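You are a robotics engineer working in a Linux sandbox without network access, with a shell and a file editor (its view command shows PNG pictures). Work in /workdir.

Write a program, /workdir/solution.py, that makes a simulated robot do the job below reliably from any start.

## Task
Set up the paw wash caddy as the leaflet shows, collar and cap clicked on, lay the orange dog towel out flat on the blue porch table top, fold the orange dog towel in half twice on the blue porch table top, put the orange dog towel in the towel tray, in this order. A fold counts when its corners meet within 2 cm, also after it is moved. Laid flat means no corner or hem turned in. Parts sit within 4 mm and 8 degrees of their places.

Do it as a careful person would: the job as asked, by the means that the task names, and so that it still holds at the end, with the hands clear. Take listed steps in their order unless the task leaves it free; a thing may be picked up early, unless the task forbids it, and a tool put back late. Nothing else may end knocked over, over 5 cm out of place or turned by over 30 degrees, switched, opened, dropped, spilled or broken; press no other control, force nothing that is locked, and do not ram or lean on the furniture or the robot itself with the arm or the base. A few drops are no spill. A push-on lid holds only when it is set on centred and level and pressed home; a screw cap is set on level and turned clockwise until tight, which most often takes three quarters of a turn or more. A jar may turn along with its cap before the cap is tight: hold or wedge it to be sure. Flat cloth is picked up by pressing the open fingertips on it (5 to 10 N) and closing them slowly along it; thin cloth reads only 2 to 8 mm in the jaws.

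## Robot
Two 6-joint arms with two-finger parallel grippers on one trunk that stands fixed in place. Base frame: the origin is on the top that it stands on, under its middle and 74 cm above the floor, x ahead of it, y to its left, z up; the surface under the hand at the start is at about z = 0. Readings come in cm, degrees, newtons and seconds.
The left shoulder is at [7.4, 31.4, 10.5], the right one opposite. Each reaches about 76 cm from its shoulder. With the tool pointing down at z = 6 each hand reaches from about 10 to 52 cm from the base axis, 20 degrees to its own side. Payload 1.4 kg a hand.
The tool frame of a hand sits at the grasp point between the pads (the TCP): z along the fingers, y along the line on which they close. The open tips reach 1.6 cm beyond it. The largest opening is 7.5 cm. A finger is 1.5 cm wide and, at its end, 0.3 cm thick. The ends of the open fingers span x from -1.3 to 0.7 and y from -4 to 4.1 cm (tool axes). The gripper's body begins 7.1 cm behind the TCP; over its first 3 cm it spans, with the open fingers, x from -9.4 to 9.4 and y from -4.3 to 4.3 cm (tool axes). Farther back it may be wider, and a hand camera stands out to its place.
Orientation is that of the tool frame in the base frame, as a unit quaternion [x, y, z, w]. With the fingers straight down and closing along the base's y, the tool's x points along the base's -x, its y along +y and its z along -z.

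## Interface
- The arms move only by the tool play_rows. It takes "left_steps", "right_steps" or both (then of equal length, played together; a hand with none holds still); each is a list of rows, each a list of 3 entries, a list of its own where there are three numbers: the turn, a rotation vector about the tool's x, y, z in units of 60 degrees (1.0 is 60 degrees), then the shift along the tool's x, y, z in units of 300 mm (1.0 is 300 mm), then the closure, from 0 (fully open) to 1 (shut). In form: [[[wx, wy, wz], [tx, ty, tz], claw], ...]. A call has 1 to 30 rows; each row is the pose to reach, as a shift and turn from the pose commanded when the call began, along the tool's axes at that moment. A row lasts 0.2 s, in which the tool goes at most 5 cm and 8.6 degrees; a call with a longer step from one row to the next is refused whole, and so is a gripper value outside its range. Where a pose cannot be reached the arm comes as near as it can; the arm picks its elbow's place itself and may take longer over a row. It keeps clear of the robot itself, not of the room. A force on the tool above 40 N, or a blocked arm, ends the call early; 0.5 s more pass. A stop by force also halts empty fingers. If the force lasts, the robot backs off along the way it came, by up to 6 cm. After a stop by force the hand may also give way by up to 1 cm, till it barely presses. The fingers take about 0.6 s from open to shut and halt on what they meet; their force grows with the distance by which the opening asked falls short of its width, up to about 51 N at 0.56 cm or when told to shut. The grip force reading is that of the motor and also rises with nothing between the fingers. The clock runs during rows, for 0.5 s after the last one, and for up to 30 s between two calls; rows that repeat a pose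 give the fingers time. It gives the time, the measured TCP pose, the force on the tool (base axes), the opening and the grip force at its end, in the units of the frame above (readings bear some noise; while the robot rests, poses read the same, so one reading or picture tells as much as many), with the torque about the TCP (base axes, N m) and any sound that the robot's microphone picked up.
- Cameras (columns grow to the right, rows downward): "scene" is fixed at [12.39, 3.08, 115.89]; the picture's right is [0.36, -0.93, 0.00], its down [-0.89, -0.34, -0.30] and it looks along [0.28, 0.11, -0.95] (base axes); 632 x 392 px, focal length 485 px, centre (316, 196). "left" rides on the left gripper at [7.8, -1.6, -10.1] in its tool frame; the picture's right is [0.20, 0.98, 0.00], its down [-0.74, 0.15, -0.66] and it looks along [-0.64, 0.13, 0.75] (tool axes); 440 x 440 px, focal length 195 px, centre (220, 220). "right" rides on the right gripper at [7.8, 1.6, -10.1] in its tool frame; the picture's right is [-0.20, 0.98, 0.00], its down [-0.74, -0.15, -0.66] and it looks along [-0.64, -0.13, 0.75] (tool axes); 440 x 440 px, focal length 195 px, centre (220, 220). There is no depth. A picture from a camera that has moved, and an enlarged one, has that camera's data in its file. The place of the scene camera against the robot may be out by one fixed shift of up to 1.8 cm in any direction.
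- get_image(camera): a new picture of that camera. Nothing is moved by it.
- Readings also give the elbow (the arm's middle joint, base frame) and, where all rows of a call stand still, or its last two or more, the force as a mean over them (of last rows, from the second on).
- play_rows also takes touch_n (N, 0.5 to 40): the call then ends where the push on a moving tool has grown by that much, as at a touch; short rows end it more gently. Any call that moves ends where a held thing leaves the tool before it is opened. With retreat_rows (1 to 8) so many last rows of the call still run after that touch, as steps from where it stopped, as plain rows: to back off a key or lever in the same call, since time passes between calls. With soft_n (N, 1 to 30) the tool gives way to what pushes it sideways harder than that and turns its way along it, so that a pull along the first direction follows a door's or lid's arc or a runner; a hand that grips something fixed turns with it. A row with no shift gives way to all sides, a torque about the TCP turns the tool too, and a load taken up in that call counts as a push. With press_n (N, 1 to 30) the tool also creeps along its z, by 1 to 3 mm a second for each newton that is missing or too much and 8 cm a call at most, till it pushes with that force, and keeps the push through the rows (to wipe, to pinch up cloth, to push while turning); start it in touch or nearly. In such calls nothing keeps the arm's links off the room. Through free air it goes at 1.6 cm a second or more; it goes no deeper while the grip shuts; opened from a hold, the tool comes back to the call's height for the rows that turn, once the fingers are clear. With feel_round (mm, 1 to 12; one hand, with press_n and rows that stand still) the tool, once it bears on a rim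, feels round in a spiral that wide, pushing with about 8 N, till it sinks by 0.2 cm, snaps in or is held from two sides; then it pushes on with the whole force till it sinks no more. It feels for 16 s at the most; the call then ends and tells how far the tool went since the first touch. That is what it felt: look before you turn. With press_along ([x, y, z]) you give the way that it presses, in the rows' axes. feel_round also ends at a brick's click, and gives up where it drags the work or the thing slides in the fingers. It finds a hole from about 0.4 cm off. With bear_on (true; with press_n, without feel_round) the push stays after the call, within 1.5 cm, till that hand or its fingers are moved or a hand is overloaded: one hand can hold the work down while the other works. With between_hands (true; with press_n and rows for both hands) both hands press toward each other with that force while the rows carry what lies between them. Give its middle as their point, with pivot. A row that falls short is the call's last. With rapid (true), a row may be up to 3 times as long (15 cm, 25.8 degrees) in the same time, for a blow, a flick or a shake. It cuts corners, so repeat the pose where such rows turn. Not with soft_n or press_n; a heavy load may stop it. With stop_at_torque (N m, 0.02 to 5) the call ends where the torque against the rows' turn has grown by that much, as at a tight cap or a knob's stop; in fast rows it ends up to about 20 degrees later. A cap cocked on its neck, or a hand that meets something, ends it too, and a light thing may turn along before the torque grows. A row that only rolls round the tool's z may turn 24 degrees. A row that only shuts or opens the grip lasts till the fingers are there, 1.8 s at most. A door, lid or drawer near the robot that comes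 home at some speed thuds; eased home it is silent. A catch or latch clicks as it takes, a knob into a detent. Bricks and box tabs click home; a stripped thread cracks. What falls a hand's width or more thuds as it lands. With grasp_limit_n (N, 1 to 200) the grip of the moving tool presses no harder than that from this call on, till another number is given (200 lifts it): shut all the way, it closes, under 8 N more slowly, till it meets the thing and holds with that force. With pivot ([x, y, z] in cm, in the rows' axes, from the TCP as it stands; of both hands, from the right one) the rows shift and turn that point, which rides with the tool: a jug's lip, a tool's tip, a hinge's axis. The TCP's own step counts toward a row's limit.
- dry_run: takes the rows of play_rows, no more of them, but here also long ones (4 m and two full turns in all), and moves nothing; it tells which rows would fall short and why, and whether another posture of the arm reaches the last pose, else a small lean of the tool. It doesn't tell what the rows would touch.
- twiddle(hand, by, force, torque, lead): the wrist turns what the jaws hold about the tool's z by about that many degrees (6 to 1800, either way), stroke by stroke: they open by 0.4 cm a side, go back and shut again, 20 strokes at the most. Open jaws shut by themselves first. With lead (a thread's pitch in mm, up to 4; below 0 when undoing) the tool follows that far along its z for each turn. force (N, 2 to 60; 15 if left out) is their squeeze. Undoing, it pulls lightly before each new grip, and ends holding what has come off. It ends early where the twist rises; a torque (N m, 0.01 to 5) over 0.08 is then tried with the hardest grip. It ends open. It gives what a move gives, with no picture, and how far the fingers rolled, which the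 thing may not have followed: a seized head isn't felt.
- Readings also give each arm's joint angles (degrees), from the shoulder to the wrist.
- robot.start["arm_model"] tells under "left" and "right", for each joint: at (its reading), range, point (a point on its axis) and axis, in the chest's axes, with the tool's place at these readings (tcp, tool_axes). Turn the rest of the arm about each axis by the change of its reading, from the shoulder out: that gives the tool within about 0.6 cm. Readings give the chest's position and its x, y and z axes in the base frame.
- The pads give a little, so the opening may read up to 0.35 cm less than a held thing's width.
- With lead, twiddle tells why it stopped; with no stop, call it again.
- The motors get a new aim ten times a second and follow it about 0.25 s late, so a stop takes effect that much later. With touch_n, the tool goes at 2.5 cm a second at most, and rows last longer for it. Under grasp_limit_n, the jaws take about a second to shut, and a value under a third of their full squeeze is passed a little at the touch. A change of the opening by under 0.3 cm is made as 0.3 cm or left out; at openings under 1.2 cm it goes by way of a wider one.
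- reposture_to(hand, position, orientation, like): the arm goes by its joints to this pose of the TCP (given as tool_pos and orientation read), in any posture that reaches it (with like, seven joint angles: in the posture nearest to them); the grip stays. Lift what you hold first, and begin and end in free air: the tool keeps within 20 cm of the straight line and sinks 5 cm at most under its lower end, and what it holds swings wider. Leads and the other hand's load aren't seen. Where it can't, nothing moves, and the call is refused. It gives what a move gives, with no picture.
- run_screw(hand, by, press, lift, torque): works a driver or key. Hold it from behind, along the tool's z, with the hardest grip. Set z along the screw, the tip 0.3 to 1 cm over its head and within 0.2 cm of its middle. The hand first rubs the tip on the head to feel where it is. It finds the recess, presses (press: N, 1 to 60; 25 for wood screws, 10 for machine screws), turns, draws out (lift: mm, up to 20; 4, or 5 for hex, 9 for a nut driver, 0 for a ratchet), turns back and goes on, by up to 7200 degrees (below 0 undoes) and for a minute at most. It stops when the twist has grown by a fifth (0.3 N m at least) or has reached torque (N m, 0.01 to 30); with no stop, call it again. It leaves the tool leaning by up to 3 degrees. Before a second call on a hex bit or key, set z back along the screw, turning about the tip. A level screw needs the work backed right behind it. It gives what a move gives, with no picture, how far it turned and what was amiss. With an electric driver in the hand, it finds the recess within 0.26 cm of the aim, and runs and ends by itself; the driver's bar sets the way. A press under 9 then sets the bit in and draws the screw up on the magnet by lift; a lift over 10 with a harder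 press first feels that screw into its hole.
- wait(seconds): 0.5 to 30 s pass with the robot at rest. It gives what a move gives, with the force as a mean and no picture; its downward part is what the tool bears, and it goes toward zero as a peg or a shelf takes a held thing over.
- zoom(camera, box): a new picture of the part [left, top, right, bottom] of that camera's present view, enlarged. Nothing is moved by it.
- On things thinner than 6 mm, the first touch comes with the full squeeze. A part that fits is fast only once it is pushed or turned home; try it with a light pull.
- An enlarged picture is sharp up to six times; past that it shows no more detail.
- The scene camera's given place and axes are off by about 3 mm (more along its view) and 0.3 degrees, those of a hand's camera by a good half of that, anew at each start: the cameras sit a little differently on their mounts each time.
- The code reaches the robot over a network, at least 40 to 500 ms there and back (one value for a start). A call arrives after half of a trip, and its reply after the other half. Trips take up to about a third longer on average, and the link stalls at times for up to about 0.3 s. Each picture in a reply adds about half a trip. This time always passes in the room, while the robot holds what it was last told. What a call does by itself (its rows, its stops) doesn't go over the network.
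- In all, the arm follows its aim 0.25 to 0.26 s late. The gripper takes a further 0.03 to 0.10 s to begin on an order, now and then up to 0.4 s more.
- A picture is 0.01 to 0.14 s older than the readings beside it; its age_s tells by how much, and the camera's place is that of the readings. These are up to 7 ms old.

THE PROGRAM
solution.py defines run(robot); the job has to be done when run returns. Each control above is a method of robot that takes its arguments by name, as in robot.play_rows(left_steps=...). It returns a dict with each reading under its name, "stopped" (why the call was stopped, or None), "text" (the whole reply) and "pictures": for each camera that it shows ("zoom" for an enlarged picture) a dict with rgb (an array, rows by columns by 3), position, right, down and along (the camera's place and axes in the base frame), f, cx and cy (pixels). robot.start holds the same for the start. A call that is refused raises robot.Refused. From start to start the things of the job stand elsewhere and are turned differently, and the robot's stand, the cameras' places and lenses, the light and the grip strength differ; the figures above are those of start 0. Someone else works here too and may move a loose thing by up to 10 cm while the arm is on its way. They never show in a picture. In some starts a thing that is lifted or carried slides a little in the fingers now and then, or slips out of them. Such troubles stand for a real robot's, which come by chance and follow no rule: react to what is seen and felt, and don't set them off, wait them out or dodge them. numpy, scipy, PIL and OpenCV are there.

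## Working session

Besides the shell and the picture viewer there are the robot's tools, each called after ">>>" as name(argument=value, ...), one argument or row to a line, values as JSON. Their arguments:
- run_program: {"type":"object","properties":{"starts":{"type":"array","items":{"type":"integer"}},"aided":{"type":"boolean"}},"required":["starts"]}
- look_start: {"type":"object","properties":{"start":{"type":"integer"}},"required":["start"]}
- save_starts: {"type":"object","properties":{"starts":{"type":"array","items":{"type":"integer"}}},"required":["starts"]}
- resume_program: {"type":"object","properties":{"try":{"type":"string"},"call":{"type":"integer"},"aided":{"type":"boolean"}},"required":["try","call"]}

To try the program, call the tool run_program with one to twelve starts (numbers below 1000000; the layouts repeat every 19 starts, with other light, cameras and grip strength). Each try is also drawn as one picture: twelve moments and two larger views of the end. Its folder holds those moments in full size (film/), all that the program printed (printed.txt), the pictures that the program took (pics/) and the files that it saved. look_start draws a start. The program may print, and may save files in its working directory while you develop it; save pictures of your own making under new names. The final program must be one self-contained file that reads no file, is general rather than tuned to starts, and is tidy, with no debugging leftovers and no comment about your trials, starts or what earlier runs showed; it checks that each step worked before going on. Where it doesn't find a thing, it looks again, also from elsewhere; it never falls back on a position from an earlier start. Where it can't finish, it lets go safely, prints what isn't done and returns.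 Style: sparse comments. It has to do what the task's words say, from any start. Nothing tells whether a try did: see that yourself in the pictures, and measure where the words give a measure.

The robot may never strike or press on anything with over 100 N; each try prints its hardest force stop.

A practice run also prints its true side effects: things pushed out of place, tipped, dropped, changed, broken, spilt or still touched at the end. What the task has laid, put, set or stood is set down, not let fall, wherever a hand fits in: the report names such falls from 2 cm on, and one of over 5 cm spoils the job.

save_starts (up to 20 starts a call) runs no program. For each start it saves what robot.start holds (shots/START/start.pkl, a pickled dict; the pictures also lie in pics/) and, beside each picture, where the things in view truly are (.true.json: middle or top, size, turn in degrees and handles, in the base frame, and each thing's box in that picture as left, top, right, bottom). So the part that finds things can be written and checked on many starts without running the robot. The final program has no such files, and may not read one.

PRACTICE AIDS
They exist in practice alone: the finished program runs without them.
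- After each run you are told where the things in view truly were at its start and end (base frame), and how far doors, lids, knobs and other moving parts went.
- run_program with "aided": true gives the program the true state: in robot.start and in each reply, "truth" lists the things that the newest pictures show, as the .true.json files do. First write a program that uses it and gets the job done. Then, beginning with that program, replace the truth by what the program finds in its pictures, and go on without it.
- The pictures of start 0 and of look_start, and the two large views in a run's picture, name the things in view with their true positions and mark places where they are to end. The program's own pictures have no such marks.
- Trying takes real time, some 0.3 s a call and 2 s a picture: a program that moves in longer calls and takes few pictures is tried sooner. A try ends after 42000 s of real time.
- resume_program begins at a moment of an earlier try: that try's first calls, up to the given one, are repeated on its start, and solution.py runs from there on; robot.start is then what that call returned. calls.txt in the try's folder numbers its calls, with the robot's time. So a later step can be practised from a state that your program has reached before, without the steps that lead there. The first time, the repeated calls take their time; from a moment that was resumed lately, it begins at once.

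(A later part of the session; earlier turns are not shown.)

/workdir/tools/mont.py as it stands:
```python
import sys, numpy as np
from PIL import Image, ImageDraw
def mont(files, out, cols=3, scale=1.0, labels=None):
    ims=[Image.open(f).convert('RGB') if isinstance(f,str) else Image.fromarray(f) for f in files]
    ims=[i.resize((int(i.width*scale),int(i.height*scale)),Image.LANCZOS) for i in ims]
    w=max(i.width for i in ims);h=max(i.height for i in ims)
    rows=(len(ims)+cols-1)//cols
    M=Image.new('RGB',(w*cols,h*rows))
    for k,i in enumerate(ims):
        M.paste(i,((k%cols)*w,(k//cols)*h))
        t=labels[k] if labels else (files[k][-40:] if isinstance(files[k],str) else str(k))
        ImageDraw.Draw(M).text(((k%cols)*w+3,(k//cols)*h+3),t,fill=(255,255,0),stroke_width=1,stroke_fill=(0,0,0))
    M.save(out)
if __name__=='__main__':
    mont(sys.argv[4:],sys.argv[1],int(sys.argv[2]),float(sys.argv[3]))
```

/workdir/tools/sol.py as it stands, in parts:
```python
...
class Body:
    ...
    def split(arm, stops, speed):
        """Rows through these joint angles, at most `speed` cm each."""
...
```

```bash
cd /workdir && cat > tools/g.sh <<'EOF'
#!/bin/bash
# g.sh N log-regex pic-regex cols scale
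cd /workdir; F=""
for r in $(ls runs | tail -$1); do echo "== $r"; grep -E "TOWEL|A-B|Error|Failed|$2" runs/$r/log.txt | grep -v PARAMS | sed -E 's/^\[([0-9]+) [^]]*\] */\1 /' | awk '/TOWEL/{h=$1" "$3" top "$NF; next} /A-B/{$1=""; print h $0; next} {print}' | cut -c1-150; F="$F $(ls runs/$r/d*.jpg | grep -E "$3")"; done
python3 tools/mont.py v/a.png ${4:-6} ${5:-0.6} $F
EOF
chmod +x tools/g.sh; tools/g.sh 1 'pat|grip' 'ironed|towel_' 5 0.9
```

```text
== 122_start109
498 quarter top 4.3 A-B [ 0.1 -0.9] D-C [-0.2 -0.3] B-C [0. 0.6] A-D [0.3 0. ] max 0.92
502 pat [-0.41  0.18  1.08] [-0.1 -0.6 21.4]
505 quarter_iron top 4.3 A-B [ 0.1 -1. ] D-C [-0.2 -0.3] B-C [0. 0.7] A-D [0.3 0. ] max 1.02
509 pat [-0.4   0.12  1.15] [-0.9  0.4 21.4]
512 quarter_iron top 4.3 A-B [ 0.1 -1. ] D-C [-0.2 -0.3] B-C [0. 0.7] A-D [0.3 0. ] max 1.02
516 pat [-0.47  0.    1.1 ] [-1.4 -0.8 18.8]
519 quarter_iron top 4.2 A-B [-0.1 -1.2] D-C [-0.3 -0.3] B-C [0.2 0.9] A-D [0.4 0. ] max 1.3
523 quarter_ironed top 4.2 A-B [-0.1 -1.2] D-C [-0.3 -0.3] B-C [0.2 0.9] A-D [0.4 0. ] max 1.3
531 grip 0.85
548 tray top 5.7 A-B [-1.2 1.1] D-C [-0.6 -0.6] B-C [ 0.7 -2.5] A-D [ 0.1 -0.8] max 2.6
```

View /workdir/v/a.png

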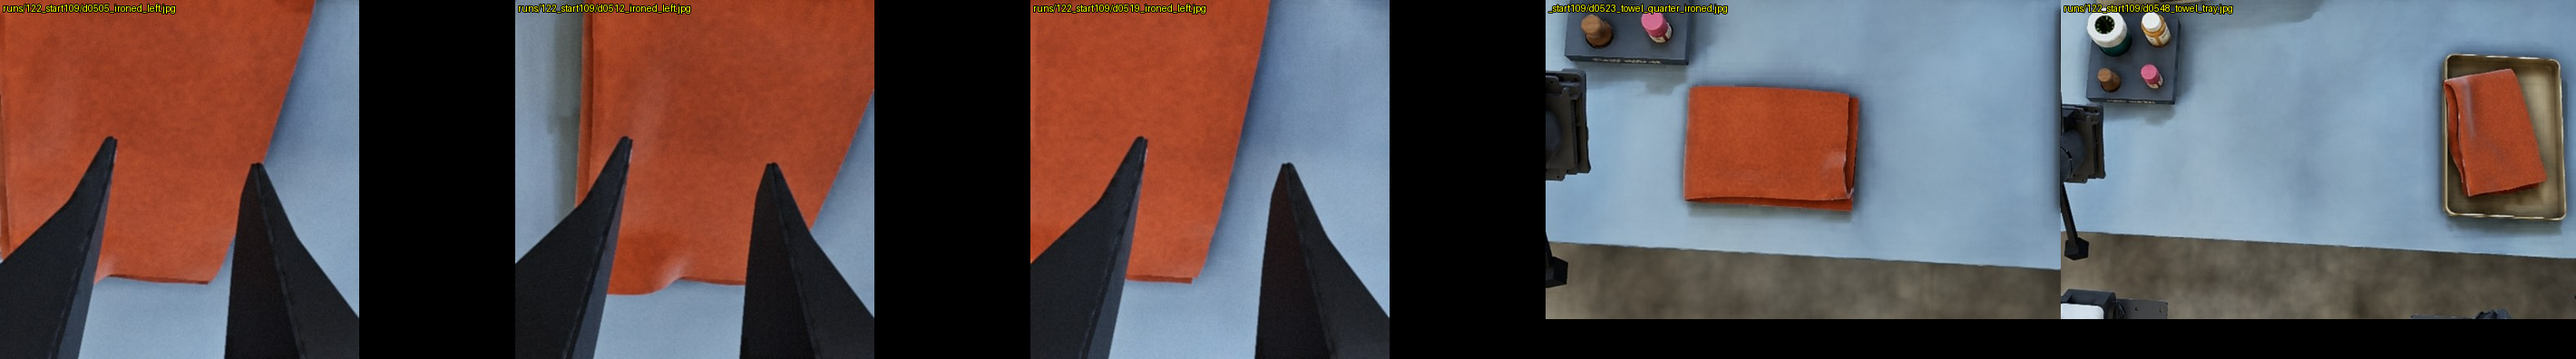

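```bash
cd /workdir; cat > /tmp/queue.txt <<EOF
scoop4=(4.3,5.5,14,10,0.6), diag=dict(lay_ang=28,tray_tilt=15)
scoop4=(4.3,5.5,14,10,0.6), diag=dict(lay_ang=28,tray_tilt=15)
scoop4=(4.3,5.5,14,10,0.6), diag=dict(lay_ang=28,tray_tilt=15)
EOF
cat > tools/sc.py <<'EOF'
import sys,re,glob,ast,numpy as np
np.set_printoptions(suppress=True,precision=1,floatmode='fixed',linewidth=200,sign=' ')
for R in sorted(glob.glob('/workdir/runs/*'))[-int(sys.argv[1]):]:
    out=[R.split('/')[-1]]
    for l in open(R+'/log.txt'):
        if re.search(r'\] (grip|opening)',l): out.append(l.split()[-1])
        if re.search(r'\] holds',l): out.append('holds '+re.sub(r'(\d\.\d)\d+',r'\1',l.split('holds')[1].strip()))
        m=re.search(r'TOWEL (shut|hang) (\[\[.*\]\])',l)
        if m: c=np.array(ast.literal_eval(m.group(2))); z=c[[2,3,0,1],2]; out.append(f'{m.group(1)} CDAB {z if m.group(1)=="shut" else z-z[0]}')
    print(*out)
EOF
```

```text
(no output)
```

>>> resume_program(
  try="106_start109",
  call=495,
  aided=true,
)

```text
start 109: the program ran to its end; ended at 833 s after 28 calls; force stops 0; side effects: none; picture: runs/123_start109/film.png
truly, at the start (base frame, cm): paw washer middle [35.6, 12.6, 4.1], turned 131.0 degrees; paw soap middle [24.9, 20.2, 5.0], turned 24.0 degrees; paw balm stick middle [31.7, 34.7, 3.8], turned 56.0 degrees; mud brush middle [27.9, 42.5, 3.5], turned 9.0 degrees; bristle liner middle [31.2, 25.2, 4.5], turned -180.0 degrees; splash collar middle [38.6, 48.0, 1.4], turned 14.0 degrees; balm cap middle [36.8, 21.0, 1.1], turned -3.0 degrees; orange dog towel middle [40.8, -1.5, 2.4], its own corners [[45.6, -3.1, 0.3], [50.4, 7.3, 0.3], [44.4, 0.3, 6.7], [34.9, -17.8, 2.0]], 24% lying open; blue porch table top top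 [57.5, 0.0, 0.0], turned -180.0 degrees; tray top [40.0, -35.0, 0.4], turned -90.0 degrees; towel tray middle [40.0, -35.0, 1.5], turned -90.0 degrees; paw wash caddy middle [50.0, 29.5, 1.5], turned -90.0 degrees
truly, at the end (base frame, cm): paw washer middle [53.4, 32.8, 4.6], turned 156.0 degrees; paw soap middle [54.5, 25.2, 5.5], turned 16.0 degrees; paw balm stick middle [46.2, 25.1, 4.3], turned 41.0 degrees; mud brush middle [45.6, 32.6, 4.0], turned -27.0 degrees; bristle liner middle [53.4, 32.8, 5.4], turned 176.0 degrees; splash collar middle [53.4, 32.8, 8.9], turned 29.0 degrees; balm cap middle [46.2, 25.1, 7.5], turned 7.0 degrees; orange dog towel middle [40.1, -34.3, 1.9], its own corners [[30.5, -41.6, 1.6], [31.2, -42.2, 1.9], [31.5, -40.4, 0.7], [30.6, -40.6, 1.2]], 26% lying open; blue porch table top top [57.5, 0.0, 0.0], turned -180.0 degrees; tray top [40.0, -35.0, 0.4], turned -90.0 degrees; paw wash caddy middle [50.3, 29.5, 1.5], turned -89.0 degrees; towel tray middle [40.0, -35.0, 1.5], turned -90.0 degrees
```

>>> resume_program(
  try="095_start109",
  call=493,
  aided=true,
)

```text
start 109: the program ran to its end; ended at 836 s after 28 calls; force stops 0; side effects: none; picture: runs/124_start109/film.png
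truly, at the start (base frame, cm): paw washer middle [35.6, 12.6, 4.1], turned 131.0 degrees; paw soap middle [24.9, 20.2, 5.0], turned 24.0 degrees; paw balm stick middle [31.7, 34.7, 3.8], turned 56.0 degrees; mud brush middle [27.9, 42.5, 3.5], turned 9.0 degrees; bristle liner middle [31.2, 25.2, 4.5], turned -180.0 degrees; splash collar middle [38.6, 48.0, 1.4], turned 14.0 degrees; balm cap middle [36.8, 21.0, 1.1], turned -3.0 degrees; orange dog towel middle [40.8, -1.5, 2.4], its own corners [[45.6, -3.1, 0.3], [50.4, 7.3, 0.3], [44.4, 0.3, 6.7], [34.9, -17.8, 2.0]], 24% lying open; blue porch table top top [57.5, 0.0, 0.0], turned -180.0 degrees; tray top [40.0, -35.0, 0.4], turned -90.0 degrees; towel tray middle [40.0, -35.0, 1.5], turned -90.0 degrees; paw wash caddy middle [50.0, 29.5, 1.5], turned -90.0 degrees
truly, at the end (base frame, cm): paw washer middle [53.4, 32.8, 4.6], turned 156.0 degrees; paw soap middle [54.5, 25.2, 5.5], turned 16.0 degrees; paw balm stick middle [46.2, 25.1, 4.3], turned 41.0 degrees; mud brush middle [45.6, 32.6, 4.0], turned -27.0 degrees; bristle liner middle [53.4, 32.8, 5.4], turned 176.0 degrees; splash collar middle [53.4, 32.8, 8.9], turned 29.0 degrees; balm cap middle [46.2, 25.1, 7.5], turned 7.0 degrees; orange dog towel middle [41.0, -35.1, 1.8], its own corners [[31.3, -41.6, 1.9], [31.3, -41.4, 2.7], [31.8, -41.0, 0.8], [30.7, -40.7, 1.3]], 25% lying open; blue porch table top top [57.5, 0.0, 0.0], turned -180.0 degrees; tray top [40.0, -35.0, 0.4], turned -90.0 degrees; paw wash caddy middle [50.3, 29.5, 1.5], turned -89.0 degrees; towel tray middle [40.0, -35.0, 1.5], turned -90.0 degrees
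```

>>> resume_program(
  try="100_start109",
  call=494,
  aided=true,
)

```text
start 109: the program ran to its end; ended at 826 s after 28 calls; force stops 0; side effects: none; picture: runs/125_start109/film.png
truly, at the start (base frame, cm): paw washer middle [35.6, 12.6, 4.1], turned 131.0 degrees; paw soap middle [24.9, 20.2, 5.0], turned 24.0 degrees; paw balm stick middle [31.7, 34.7, 3.8], turned 56.0 degrees; mud brush middle [27.9, 42.5, 3.5], turned 9.0 degrees; bristle liner middle [31.2, 25.2, 4.5], turned -180.0 degrees; splash collar middle [38.6, 48.0, 1.4], turned 14.0 degrees; balm cap middle [36.8, 21.0, 1.1], turned -3.0 degrees; orange dog towel middle [40.8, -1.5, 2.4], its own corners [[45.6, -3.1, 0.3], [50.4, 7.3, 0.3], [44.4, 0.3, 6.7], [34.9, -17.8, 2.0]], 24% lying open; blue porch table top top [57.5, 0.0, 0.0], turned -180.0 degrees; tray top [40.0, -35.0, 0.4], turned -90.0 degrees; towel tray middle [40.0, -35.0, 1.5], turned -90.0 degrees; paw wash caddy middle [50.0, 29.5, 1.5], turned -90.0 degrees
truly, at the end (base frame, cm): paw washer middle [53.4, 32.8, 4.6], turned 156.0 degrees; paw soap middle [54.5, 25.2, 5.5], turned 16.0 degrees; paw balm stick middle [46.2, 25.1, 4.3], turned 41.0 degrees; mud brush middle [45.6, 32.6, 4.0], turned -27.0 degrees; bristle liner middle [53.4, 32.8, 5.4], turned 176.0 degrees; splash collar middle [53.4, 32.8, 8.9], turned 29.0 degrees; balm cap middle [46.2, 25.1, 7.5], turned 7.0 degrees; orange dog towel middle [40.5, -33.8, 1.9], its own corners [[31.0, -41.5, 1.1], [32.1, -41.5, 1.8], [31.7, -38.9, 0.8], [31.0, -39.6, 1.4]], 26% lying open; blue porch table top top [57.5, 0.0, 0.0], turned -180.0 degrees; tray top [40.0, -35.0, 0.4], turned -90.0 degrees; paw wash caddy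 middle [50.3, 29.5, 1.5], turned -89.0 degrees; towel tray middle [40.0, -35.0, 1.5], turned -90.0 degrees
```

```bash
cd /workdir && python3 tools/stows.py -3 | grep -v PARAMS; python3 tools/sc.py 17;  tools/g.sh 3 'xxx' 'shut|down|towel_' 6 0.7
```

```text
123_start109 0.92 -> 1.82 du [ 0.3  1.0 -0.8 -0.4] dv [-0.2 -0.4  0.5 -0.1] z [ 1.6  1.9  0.7  1.2] grip  0.82 0.8 0.8
124_start109 1.43 -> 1.14 du [ 0.2  1.0 -0.7 -0.4] dv [-0.4 -0.5  0.6  0.1] z [ 1.9  2.7  0.8  1.3] grip  0.85 0.85 0.82
125_start109 1.84 -> 2.69 du [ 0.1  0.9 -0.8 -0.3] dv [-0.5 -0.4  0.7  0.2] z [ 1.1  1.8  0.8  1.4] grip  0.82 0.8 0.78
109_start109
110_start109 holds [5.0 5.0] 0.88 shut CDAB [ 0.7  1.3  3.2  4.1] hang CDAB [ 0.0  0.2  3.9  4.7] 0.85 0.8
111_start109 holds [5.0 5.0] 0.85 shut CDAB [ 1.6  1.4  2.9  5.0] hang CDAB [ 0.0  0.1  2.2  4.2] 0.85 0.82
112_start109 holds [5.1 5.1 ] 1.1 shut CDAB [ 0.3  1.7  4.9  5.2] hang CDAB [ 0.0  1.4  5.1  5.2] 1.05 1.02
113_start109 holds [5.1 5.0] 1.05 shut CDAB [ 1.3  1.0  4.4  5.2] hang CDAB [ 0.0  0.3  4.3  4.8] 1.05 1.02
114_start109 holds [3.9  6.8] 0.88 shut CDAB [ 0.4  1.5  2.0  3.1] hang CDAB [ 0.0  0.8  1.4  3.4] 0.82 0.82
115_start109 holds [3.8 6.9 ] 0.82 shut CDAB [ 0.5  1.1  1.7  3.9] hang CDAB [ 0.0  1.1  2.2  4.3] 0.8 0.8
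116_start109 holds [4.0 6.8 ] 0.85 shut CDAB [ 1.2  2.5  2.6  3.7] hang CDAB [ 0.0  0.3  2.1  3.5] 0.82 0.82
117_start109 holds [3.8 6.9 ] 0.85 shut CDAB [ 1.1  2.0  1.7  3.0] hang CDAB [ 0.0  0.4  1.6  3.0] 0.8 0.8
118_start109 holds 4.3 3.1 0.85 shut CDAB [ 1.6  3.6  4.6  5.3] hang CDAB [ 0.0  1.7  2.9  3.8] 0.85 0.82
119_start109 holds 4.3 3.0 0.82 shut CDAB [ 1.5  1.6  2.6  5.2] hang CDAB [ 0.0 -0.2  1.1  3.1] 0.82 0.8
120_start109 holds 4.3 3.1 0.88 shut CDAB [ 1.6  3.4  4.4  4.9] hang CDAB [ 0.0  1.6  2.7  3.5] 0.85 0.85
121_start109 holds 4.2 3.2 0.82 shut CDAB [ 1.3  2.8  2.6  4.8] hang CDAB [ 0.0  1.3  1.7  3.8] 0.8 0.8
122_start109 holds 4.3 3.0 0.85 shut CDAB [ 1.6  1.9  4.2  5.1] hang CDAB [ 0.0  0.1  2.5  3.7] 0.85 0.82
123_start109 holds 3.3 2.4 0.82 shut CDAB [ 1.7  3.0  3.9  4.7] hang CDAB [ 0.0  1.1  2.0  2.9] 0.8 0.8
124_start109 holds 3.4 2.4 0.85 shut CDAB [ 1.5  2.7  3.4  3.9] hang CDAB [ 0.0  0.7  1.7  2.0] 0.85 0.82
125_start109 holds 3.3 2.5 0.82 shut CDAB [ 1.2  2.7  3.7  3.8] hang CDAB [ 0.0  1.4  3.0  3.1] 0.8 0.78
== 123_start109
498 quarter top 4.3 A-B [ 0.1 -0.9] D-C [-0.2 -0.3] B-C [0. 0.6] A-D [0.3 0. ] max 0.92
523 tray top 4.2 A-B [-0.7 0.6] D-C [-0.9 -0.2] B-C [-0.3 -1.8] A-D [-0.1 -1. ] max 1.82
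== 124_start109
496 quarter top 5.0 A-B [ 1. -0.1] D-C [-0.6 -0.6] B-C [-1.3 0.6] A-D [0.3 1.1] max 1.43
521 tray top 4.4 A-B [ 0. -0.2] D-C [-1.1 0.3] B-C [-0.5 -0.4] A-D [ 0.6 -0.9] max 1.14
== 125_start109
497 quarter top 4.3 A-B [ 0.8 -1. ] D-C [ 0.2 -0.2] B-C [0.9 1.5] A-D [1.5 0.7] max 1.84
522 tray top 4.1 A-B [-1.1 0. ] D-C [-0.7 -0.7] B-C [ 0.4 -2.6] A-D [ 0. -1.9] max 2.69
```

View /workdir/v/a.png

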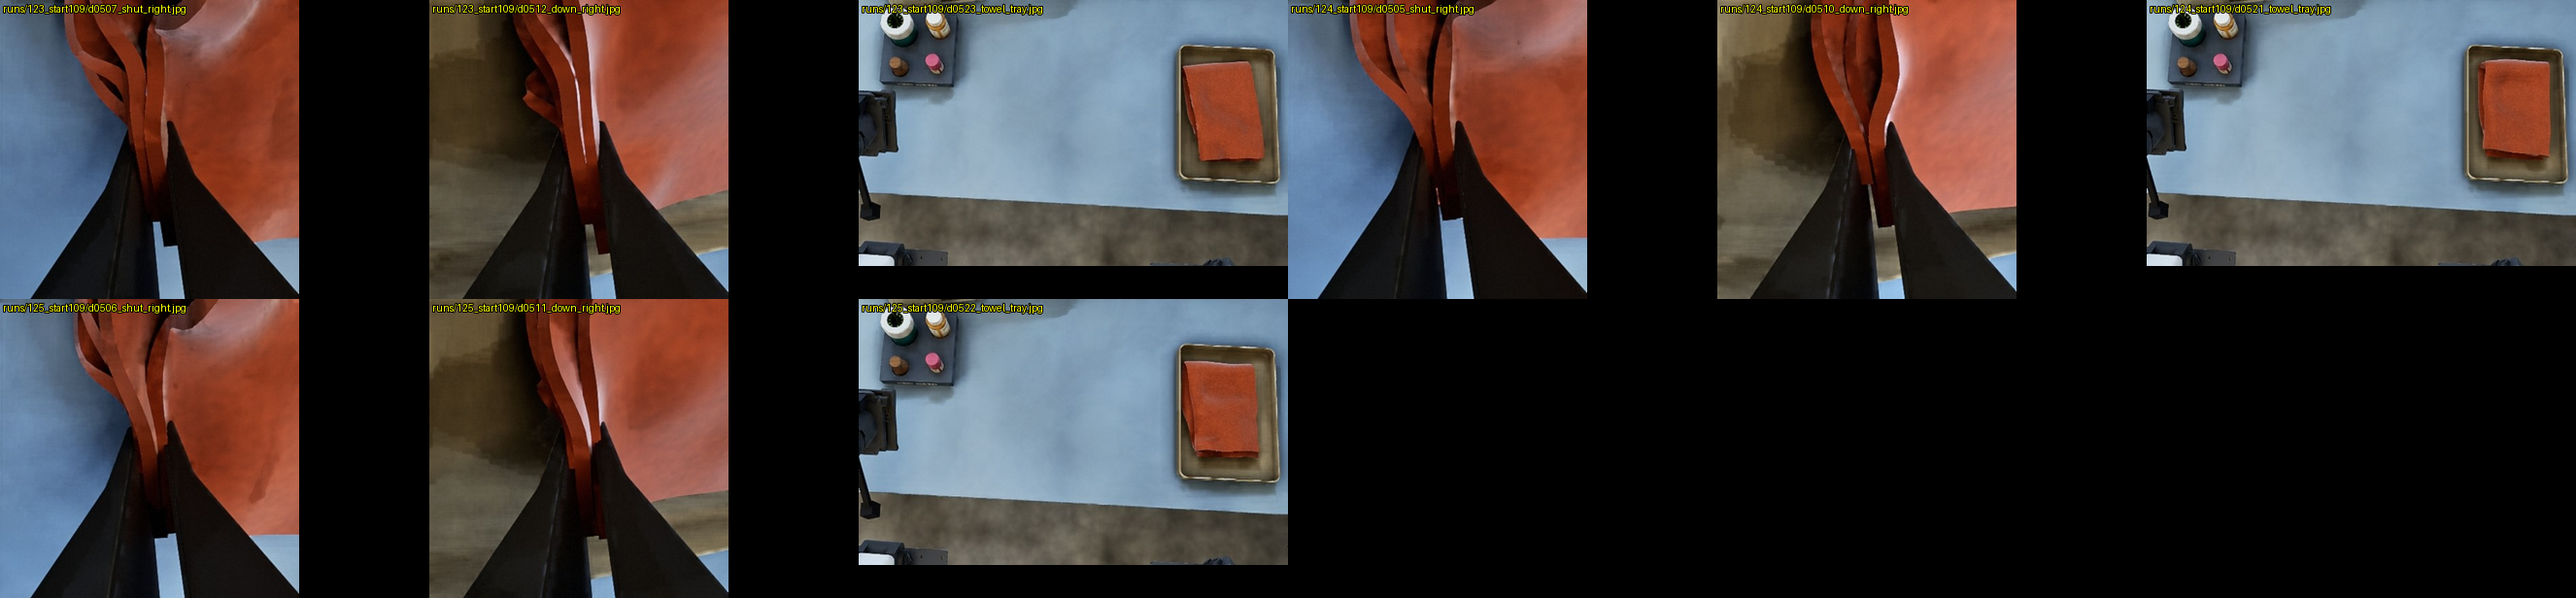

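```bash
cd /workdir; cat > /tmp/queue.txt <<EOF
scoop4=(4.3,5.5,14,10,0.6), diag=dict(lay_ang=28,tray_tilt=-15)
scoop4=(4.3,5.5,14,10,0.6), diag=dict(way_ang=50,lay_ang=28,tray_tilt=-15)
scoop4=(3.7,4.9,15,10,0.6), diag=dict(way_ang=40,lay_ang=28,tray_tilt=-15)
EOF
```

```text
(no output)
```

>>> resume_program(
  try="106_start109",
  call=495,
  aided=true,
)

```text
start 109: the program ran to its end; ended at 834 s after 28 calls; force stops 0; side effects: none; picture: runs/126_start109/film.png
truly, at the start (base frame, cm): paw washer middle [35.6, 12.6, 4.1], turned 131.0 degrees; paw soap middle [24.9, 20.2, 5.0], turned 24.0 degrees; paw balm stick middle [31.7, 34.7, 3.8], turned 56.0 degrees; mud brush middle [27.9, 42.5, 3.5], turned 9.0 degrees; bristle liner middle [31.2, 25.2, 4.5], turned -180.0 degrees; splash collar middle [38.6, 48.0, 1.4], turned 14.0 degrees; balm cap middle [36.8, 21.0, 1.1], turned -3.0 degrees; orange dog towel middle [40.8, -1.5, 2.4], its own corners [[45.6, -3.1, 0.3], [50.4, 7.3, 0.3], [44.4, 0.3, 6.7], [34.9, -17.8, 2.0]], 24% lying open; blue porch table top top [57.5, 0.0, 0.0], turned -180.0 degrees; tray top [40.0, -35.0, 0.4], turned -90.0 degrees; towel tray middle [40.0, -35.0, 1.5], turned -90.0 degrees; paw wash caddy middle [50.0, 29.5, 1.5], turned -90.0 degrees
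truly, at the end (base frame, cm): paw washer middle [53.4, 32.8, 4.6], turned 156.0 degrees; paw soap middle [54.5, 25.2, 5.5], turned 16.0 degrees; paw balm stick middle [46.2, 25.1, 4.3], turned 41.0 degrees; mud brush middle [45.6, 32.6, 4.0], turned -27.0 degrees; bristle liner middle [53.4, 32.8, 5.4], turned 176.0 degrees; splash collar middle [53.4, 32.8, 8.9], turned 29.0 degrees; balm cap middle [46.2, 25.1, 7.5], turned 7.0 degrees; orange dog towel middle [40.3, -34.3, 1.6], its own corners [[30.7, -41.3, 1.9], [31.1, -41.6, 2.3], [30.9, -40.6, 0.7], [30.7, -40.7, 1.3]], 27% lying open; blue porch table top top [57.5, 0.0, 0.0], turned -180.0 degrees; tray top [40.0, -35.0, 0.4], turned -90.0 degrees; paw wash caddy middle [50.3, 29.5, 1.5], turned -89.0 degrees; towel tray middle [40.0, -35.0, 1.5], turned -90.0 degrees
```

>>> resume_program(
  try="106_start109",
  call=495,
  aided=true,
)

```text
start 109: the program ran to its end; ended at 833 s after 28 calls; force stops 0; side effects: none; picture: runs/127_start109/film.png
truly, at the start (base frame, cm): paw washer middle [35.6, 12.6, 4.1], turned 131.0 degrees; paw soap middle [24.9, 20.2, 5.0], turned 24.0 degrees; paw balm stick middle [31.7, 34.7, 3.8], turned 56.0 degrees; mud brush middle [27.9, 42.5, 3.5], turned 9.0 degrees; bristle liner middle [31.2, 25.2, 4.5], turned -180.0 degrees; splash collar middle [38.6, 48.0, 1.4], turned 14.0 degrees; balm cap middle [36.8, 21.0, 1.1], turned -3.0 degrees; orange dog towel middle [40.8, -1.5, 2.4], its own corners [[45.6, -3.1, 0.3], [50.4, 7.3, 0.3], [44.4, 0.3, 6.7], [34.9, -17.8, 2.0]], 24% lying open; blue porch table top top [57.5, 0.0, 0.0], turned -180.0 degrees; tray top [40.0, -35.0, 0.4], turned -90.0 degrees; towel tray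 middle [40.0, -35.0, 1.5], turned -90.0 degrees; paw wash caddy middle [50.0, 29.5, 1.5], turned -90.0 degrees
truly, at the end (base frame, cm): paw washer middle [53.4, 32.8, 4.6], turned 156.0 degrees; paw soap middle [54.5, 25.2, 5.5], turned 16.0 degrees; paw balm stick middle [46.2, 25.1, 4.3], turned 41.0 degrees; mud brush middle [45.6, 32.6, 4.0], turned -27.0 degrees; bristle liner middle [53.4, 32.8, 5.4], turned 176.0 degrees; splash collar middle [53.4, 32.8, 8.9], turned 29.0 degrees; balm cap middle [46.2, 25.1, 7.5], turned 7.0 degrees; orange dog towel middle [41.1, -33.7, 1.9], its own corners [[31.1, -39.3, 2.3], [31.4, -40.1, 2.8], [31.7, -38.8, 1.1], [31.4, -38.8, 1.7]], 26% lying open; blue porch table top top [57.5, 0.0, 0.0], turned -180.0 degrees; tray top [40.0, -35.0, 0.4], turned -90.0 degrees; paw wash caddy middle [50.3, 29.5, 1.5], turned -89.0 degrees; towel tray middle [40.0, -35.0, 1.5], turned -90.0 degrees
```

>>> resume_program(
  try="106_start109",
  call=495,
  aided=true,
)

```text
start 109: the program ran to its end; ended at 832 s after 28 calls; force stops 0; side effects: none; picture: runs/128_start109/film.png
truly, at the start (base frame, cm): paw washer middle [35.6, 12.6, 4.1], turned 131.0 degrees; paw soap middle [24.9, 20.2, 5.0], turned 24.0 degrees; paw balm stick middle [31.7, 34.7, 3.8], turned 56.0 degrees; mud brush middle [27.9, 42.5, 3.5], turned 9.0 degrees; bristle liner middle [31.2, 25.2, 4.5], turned -180.0 degrees; splash collar middle [38.6, 48.0, 1.4], turned 14.0 degrees; balm cap middle [36.8, 21.0, 1.1], turned -3.0 degrees; orange dog towel middle [40.8, -1.5, 2.4], its own corners [[45.6, -3.1, 0.3], [50.4, 7.3, 0.3], [44.4, 0.3, 6.7], [34.9, -17.8, 2.0]], 24% lying open; blue porch table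 top top [57.5, 0.0, 0.0], turned -180.0 degrees; tray top [40.0, -35.0, 0.4], turned -90.0 degrees; towel tray middle [40.0, -35.0, 1.5], turned -90.0 degrees; paw wash caddy middle [50.0, 29.5, 1.5], turned -90.0 degrees
truly, at the end (base frame, cm): paw washer middle [53.4, 32.8, 4.6], turned 156.0 degrees; paw soap middle [54.5, 25.2, 5.5], turned 16.0 degrees; paw balm stick middle [46.2, 25.1, 4.3], turned 41.0 degrees; mud brush middle [45.6, 32.6, 4.0], turned -27.0 degrees; bristle liner middle [53.4, 32.8, 5.4], turned 176.0 degrees; splash collar middle [53.4, 32.8, 8.9], turned 29.0 degrees; balm cap middle [46.2, 25.1, 7.5], turned 7.0 degrees; orange dog towel middle [40.6, -34.4, 2.0], its own corners [[30.1, -41.0, 1.4], [30.6, -41.5, 1.8], [45.1, -34.3, 1.2], [30.7, -40.6, 0.8]], 26% lying open; blue porch table top top [57.5, 0.0, 0.0], turned -180.0 degrees; tray top [40.0, -35.0, 0.4], turned -90.0 degrees; paw wash caddy middle [50.3, 29.5, 1.5], turned -89.0 degrees; towel tray middle [40.0, -35.0, 1.5], turned -90.0 degrees
```

```bash
cd /workdir && python3 tools/stows.py -3 | grep -v PARAMS; python3 tools/sc.py 3; grep -h "release tilt" runs/12[3-8]*/log.txt; tools/g.sh 3 'xxx' 'shut|down|towel_' 6 0.6 >/dev/null
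```

```text
126_start109 0.92 -> 1.02 du [ 0.1  0.5 -0.5 -0.2] dv [ 0.2 -0.3  0.1  0.2] z [ 1.9  2.3  0.7  1.3] grip  0.82 0.8 0.8
127_start109 0.92 -> 1.33 du [-0.1  0.8 -0.5 -0.3] dv [ 0.0 -0.6  0.3  0.3] z [ 2.3  2.8  1.1  1.7] grip  0.72 0.7 0.7
128_start109 0.92 -> 16.43 du [ 1.5  2.1 -5.1  1.4] dv [-3.7 -4.1 11.0 -3.1] z [ 1.4  1.8  1.2  0.8] grip  0.7 0.7 0.62
126_start109 holds 3.3 2.5 0.82 shut CDAB [ 1.7  3.1  3.8  4.7] hang CDAB [ 0.0  1.1  1.9  2.9] 0.8 0.8
127_start109 holds 2.5 3.5 0.72 shut CDAB [ 1.4  2.4  3.4  4.8] hang CDAB [ 0.0  0.7  1.5  3.1] 0.7 0.7
128_start109 holds 2.5 2.5 0.7 shut CDAB [ 1.2  2.0  3.3  4.2] hang CDAB [ 0.0  0.6  1.7  2.8] 0.7 0.62
[513 t=819 r=114] release tilt 28.491076052064667
[511 t=822 r=106] release tilt 28.797616303998996
[512 t=813 r=103] release tilt 28.799483656055635
[513 t=820 r=97] release tilt 0.6454234762466189
[513 t=819 r=113] release tilt 0.41352564339453285
[513 t=819 r=110] release tilt 0.7263123919293668
```

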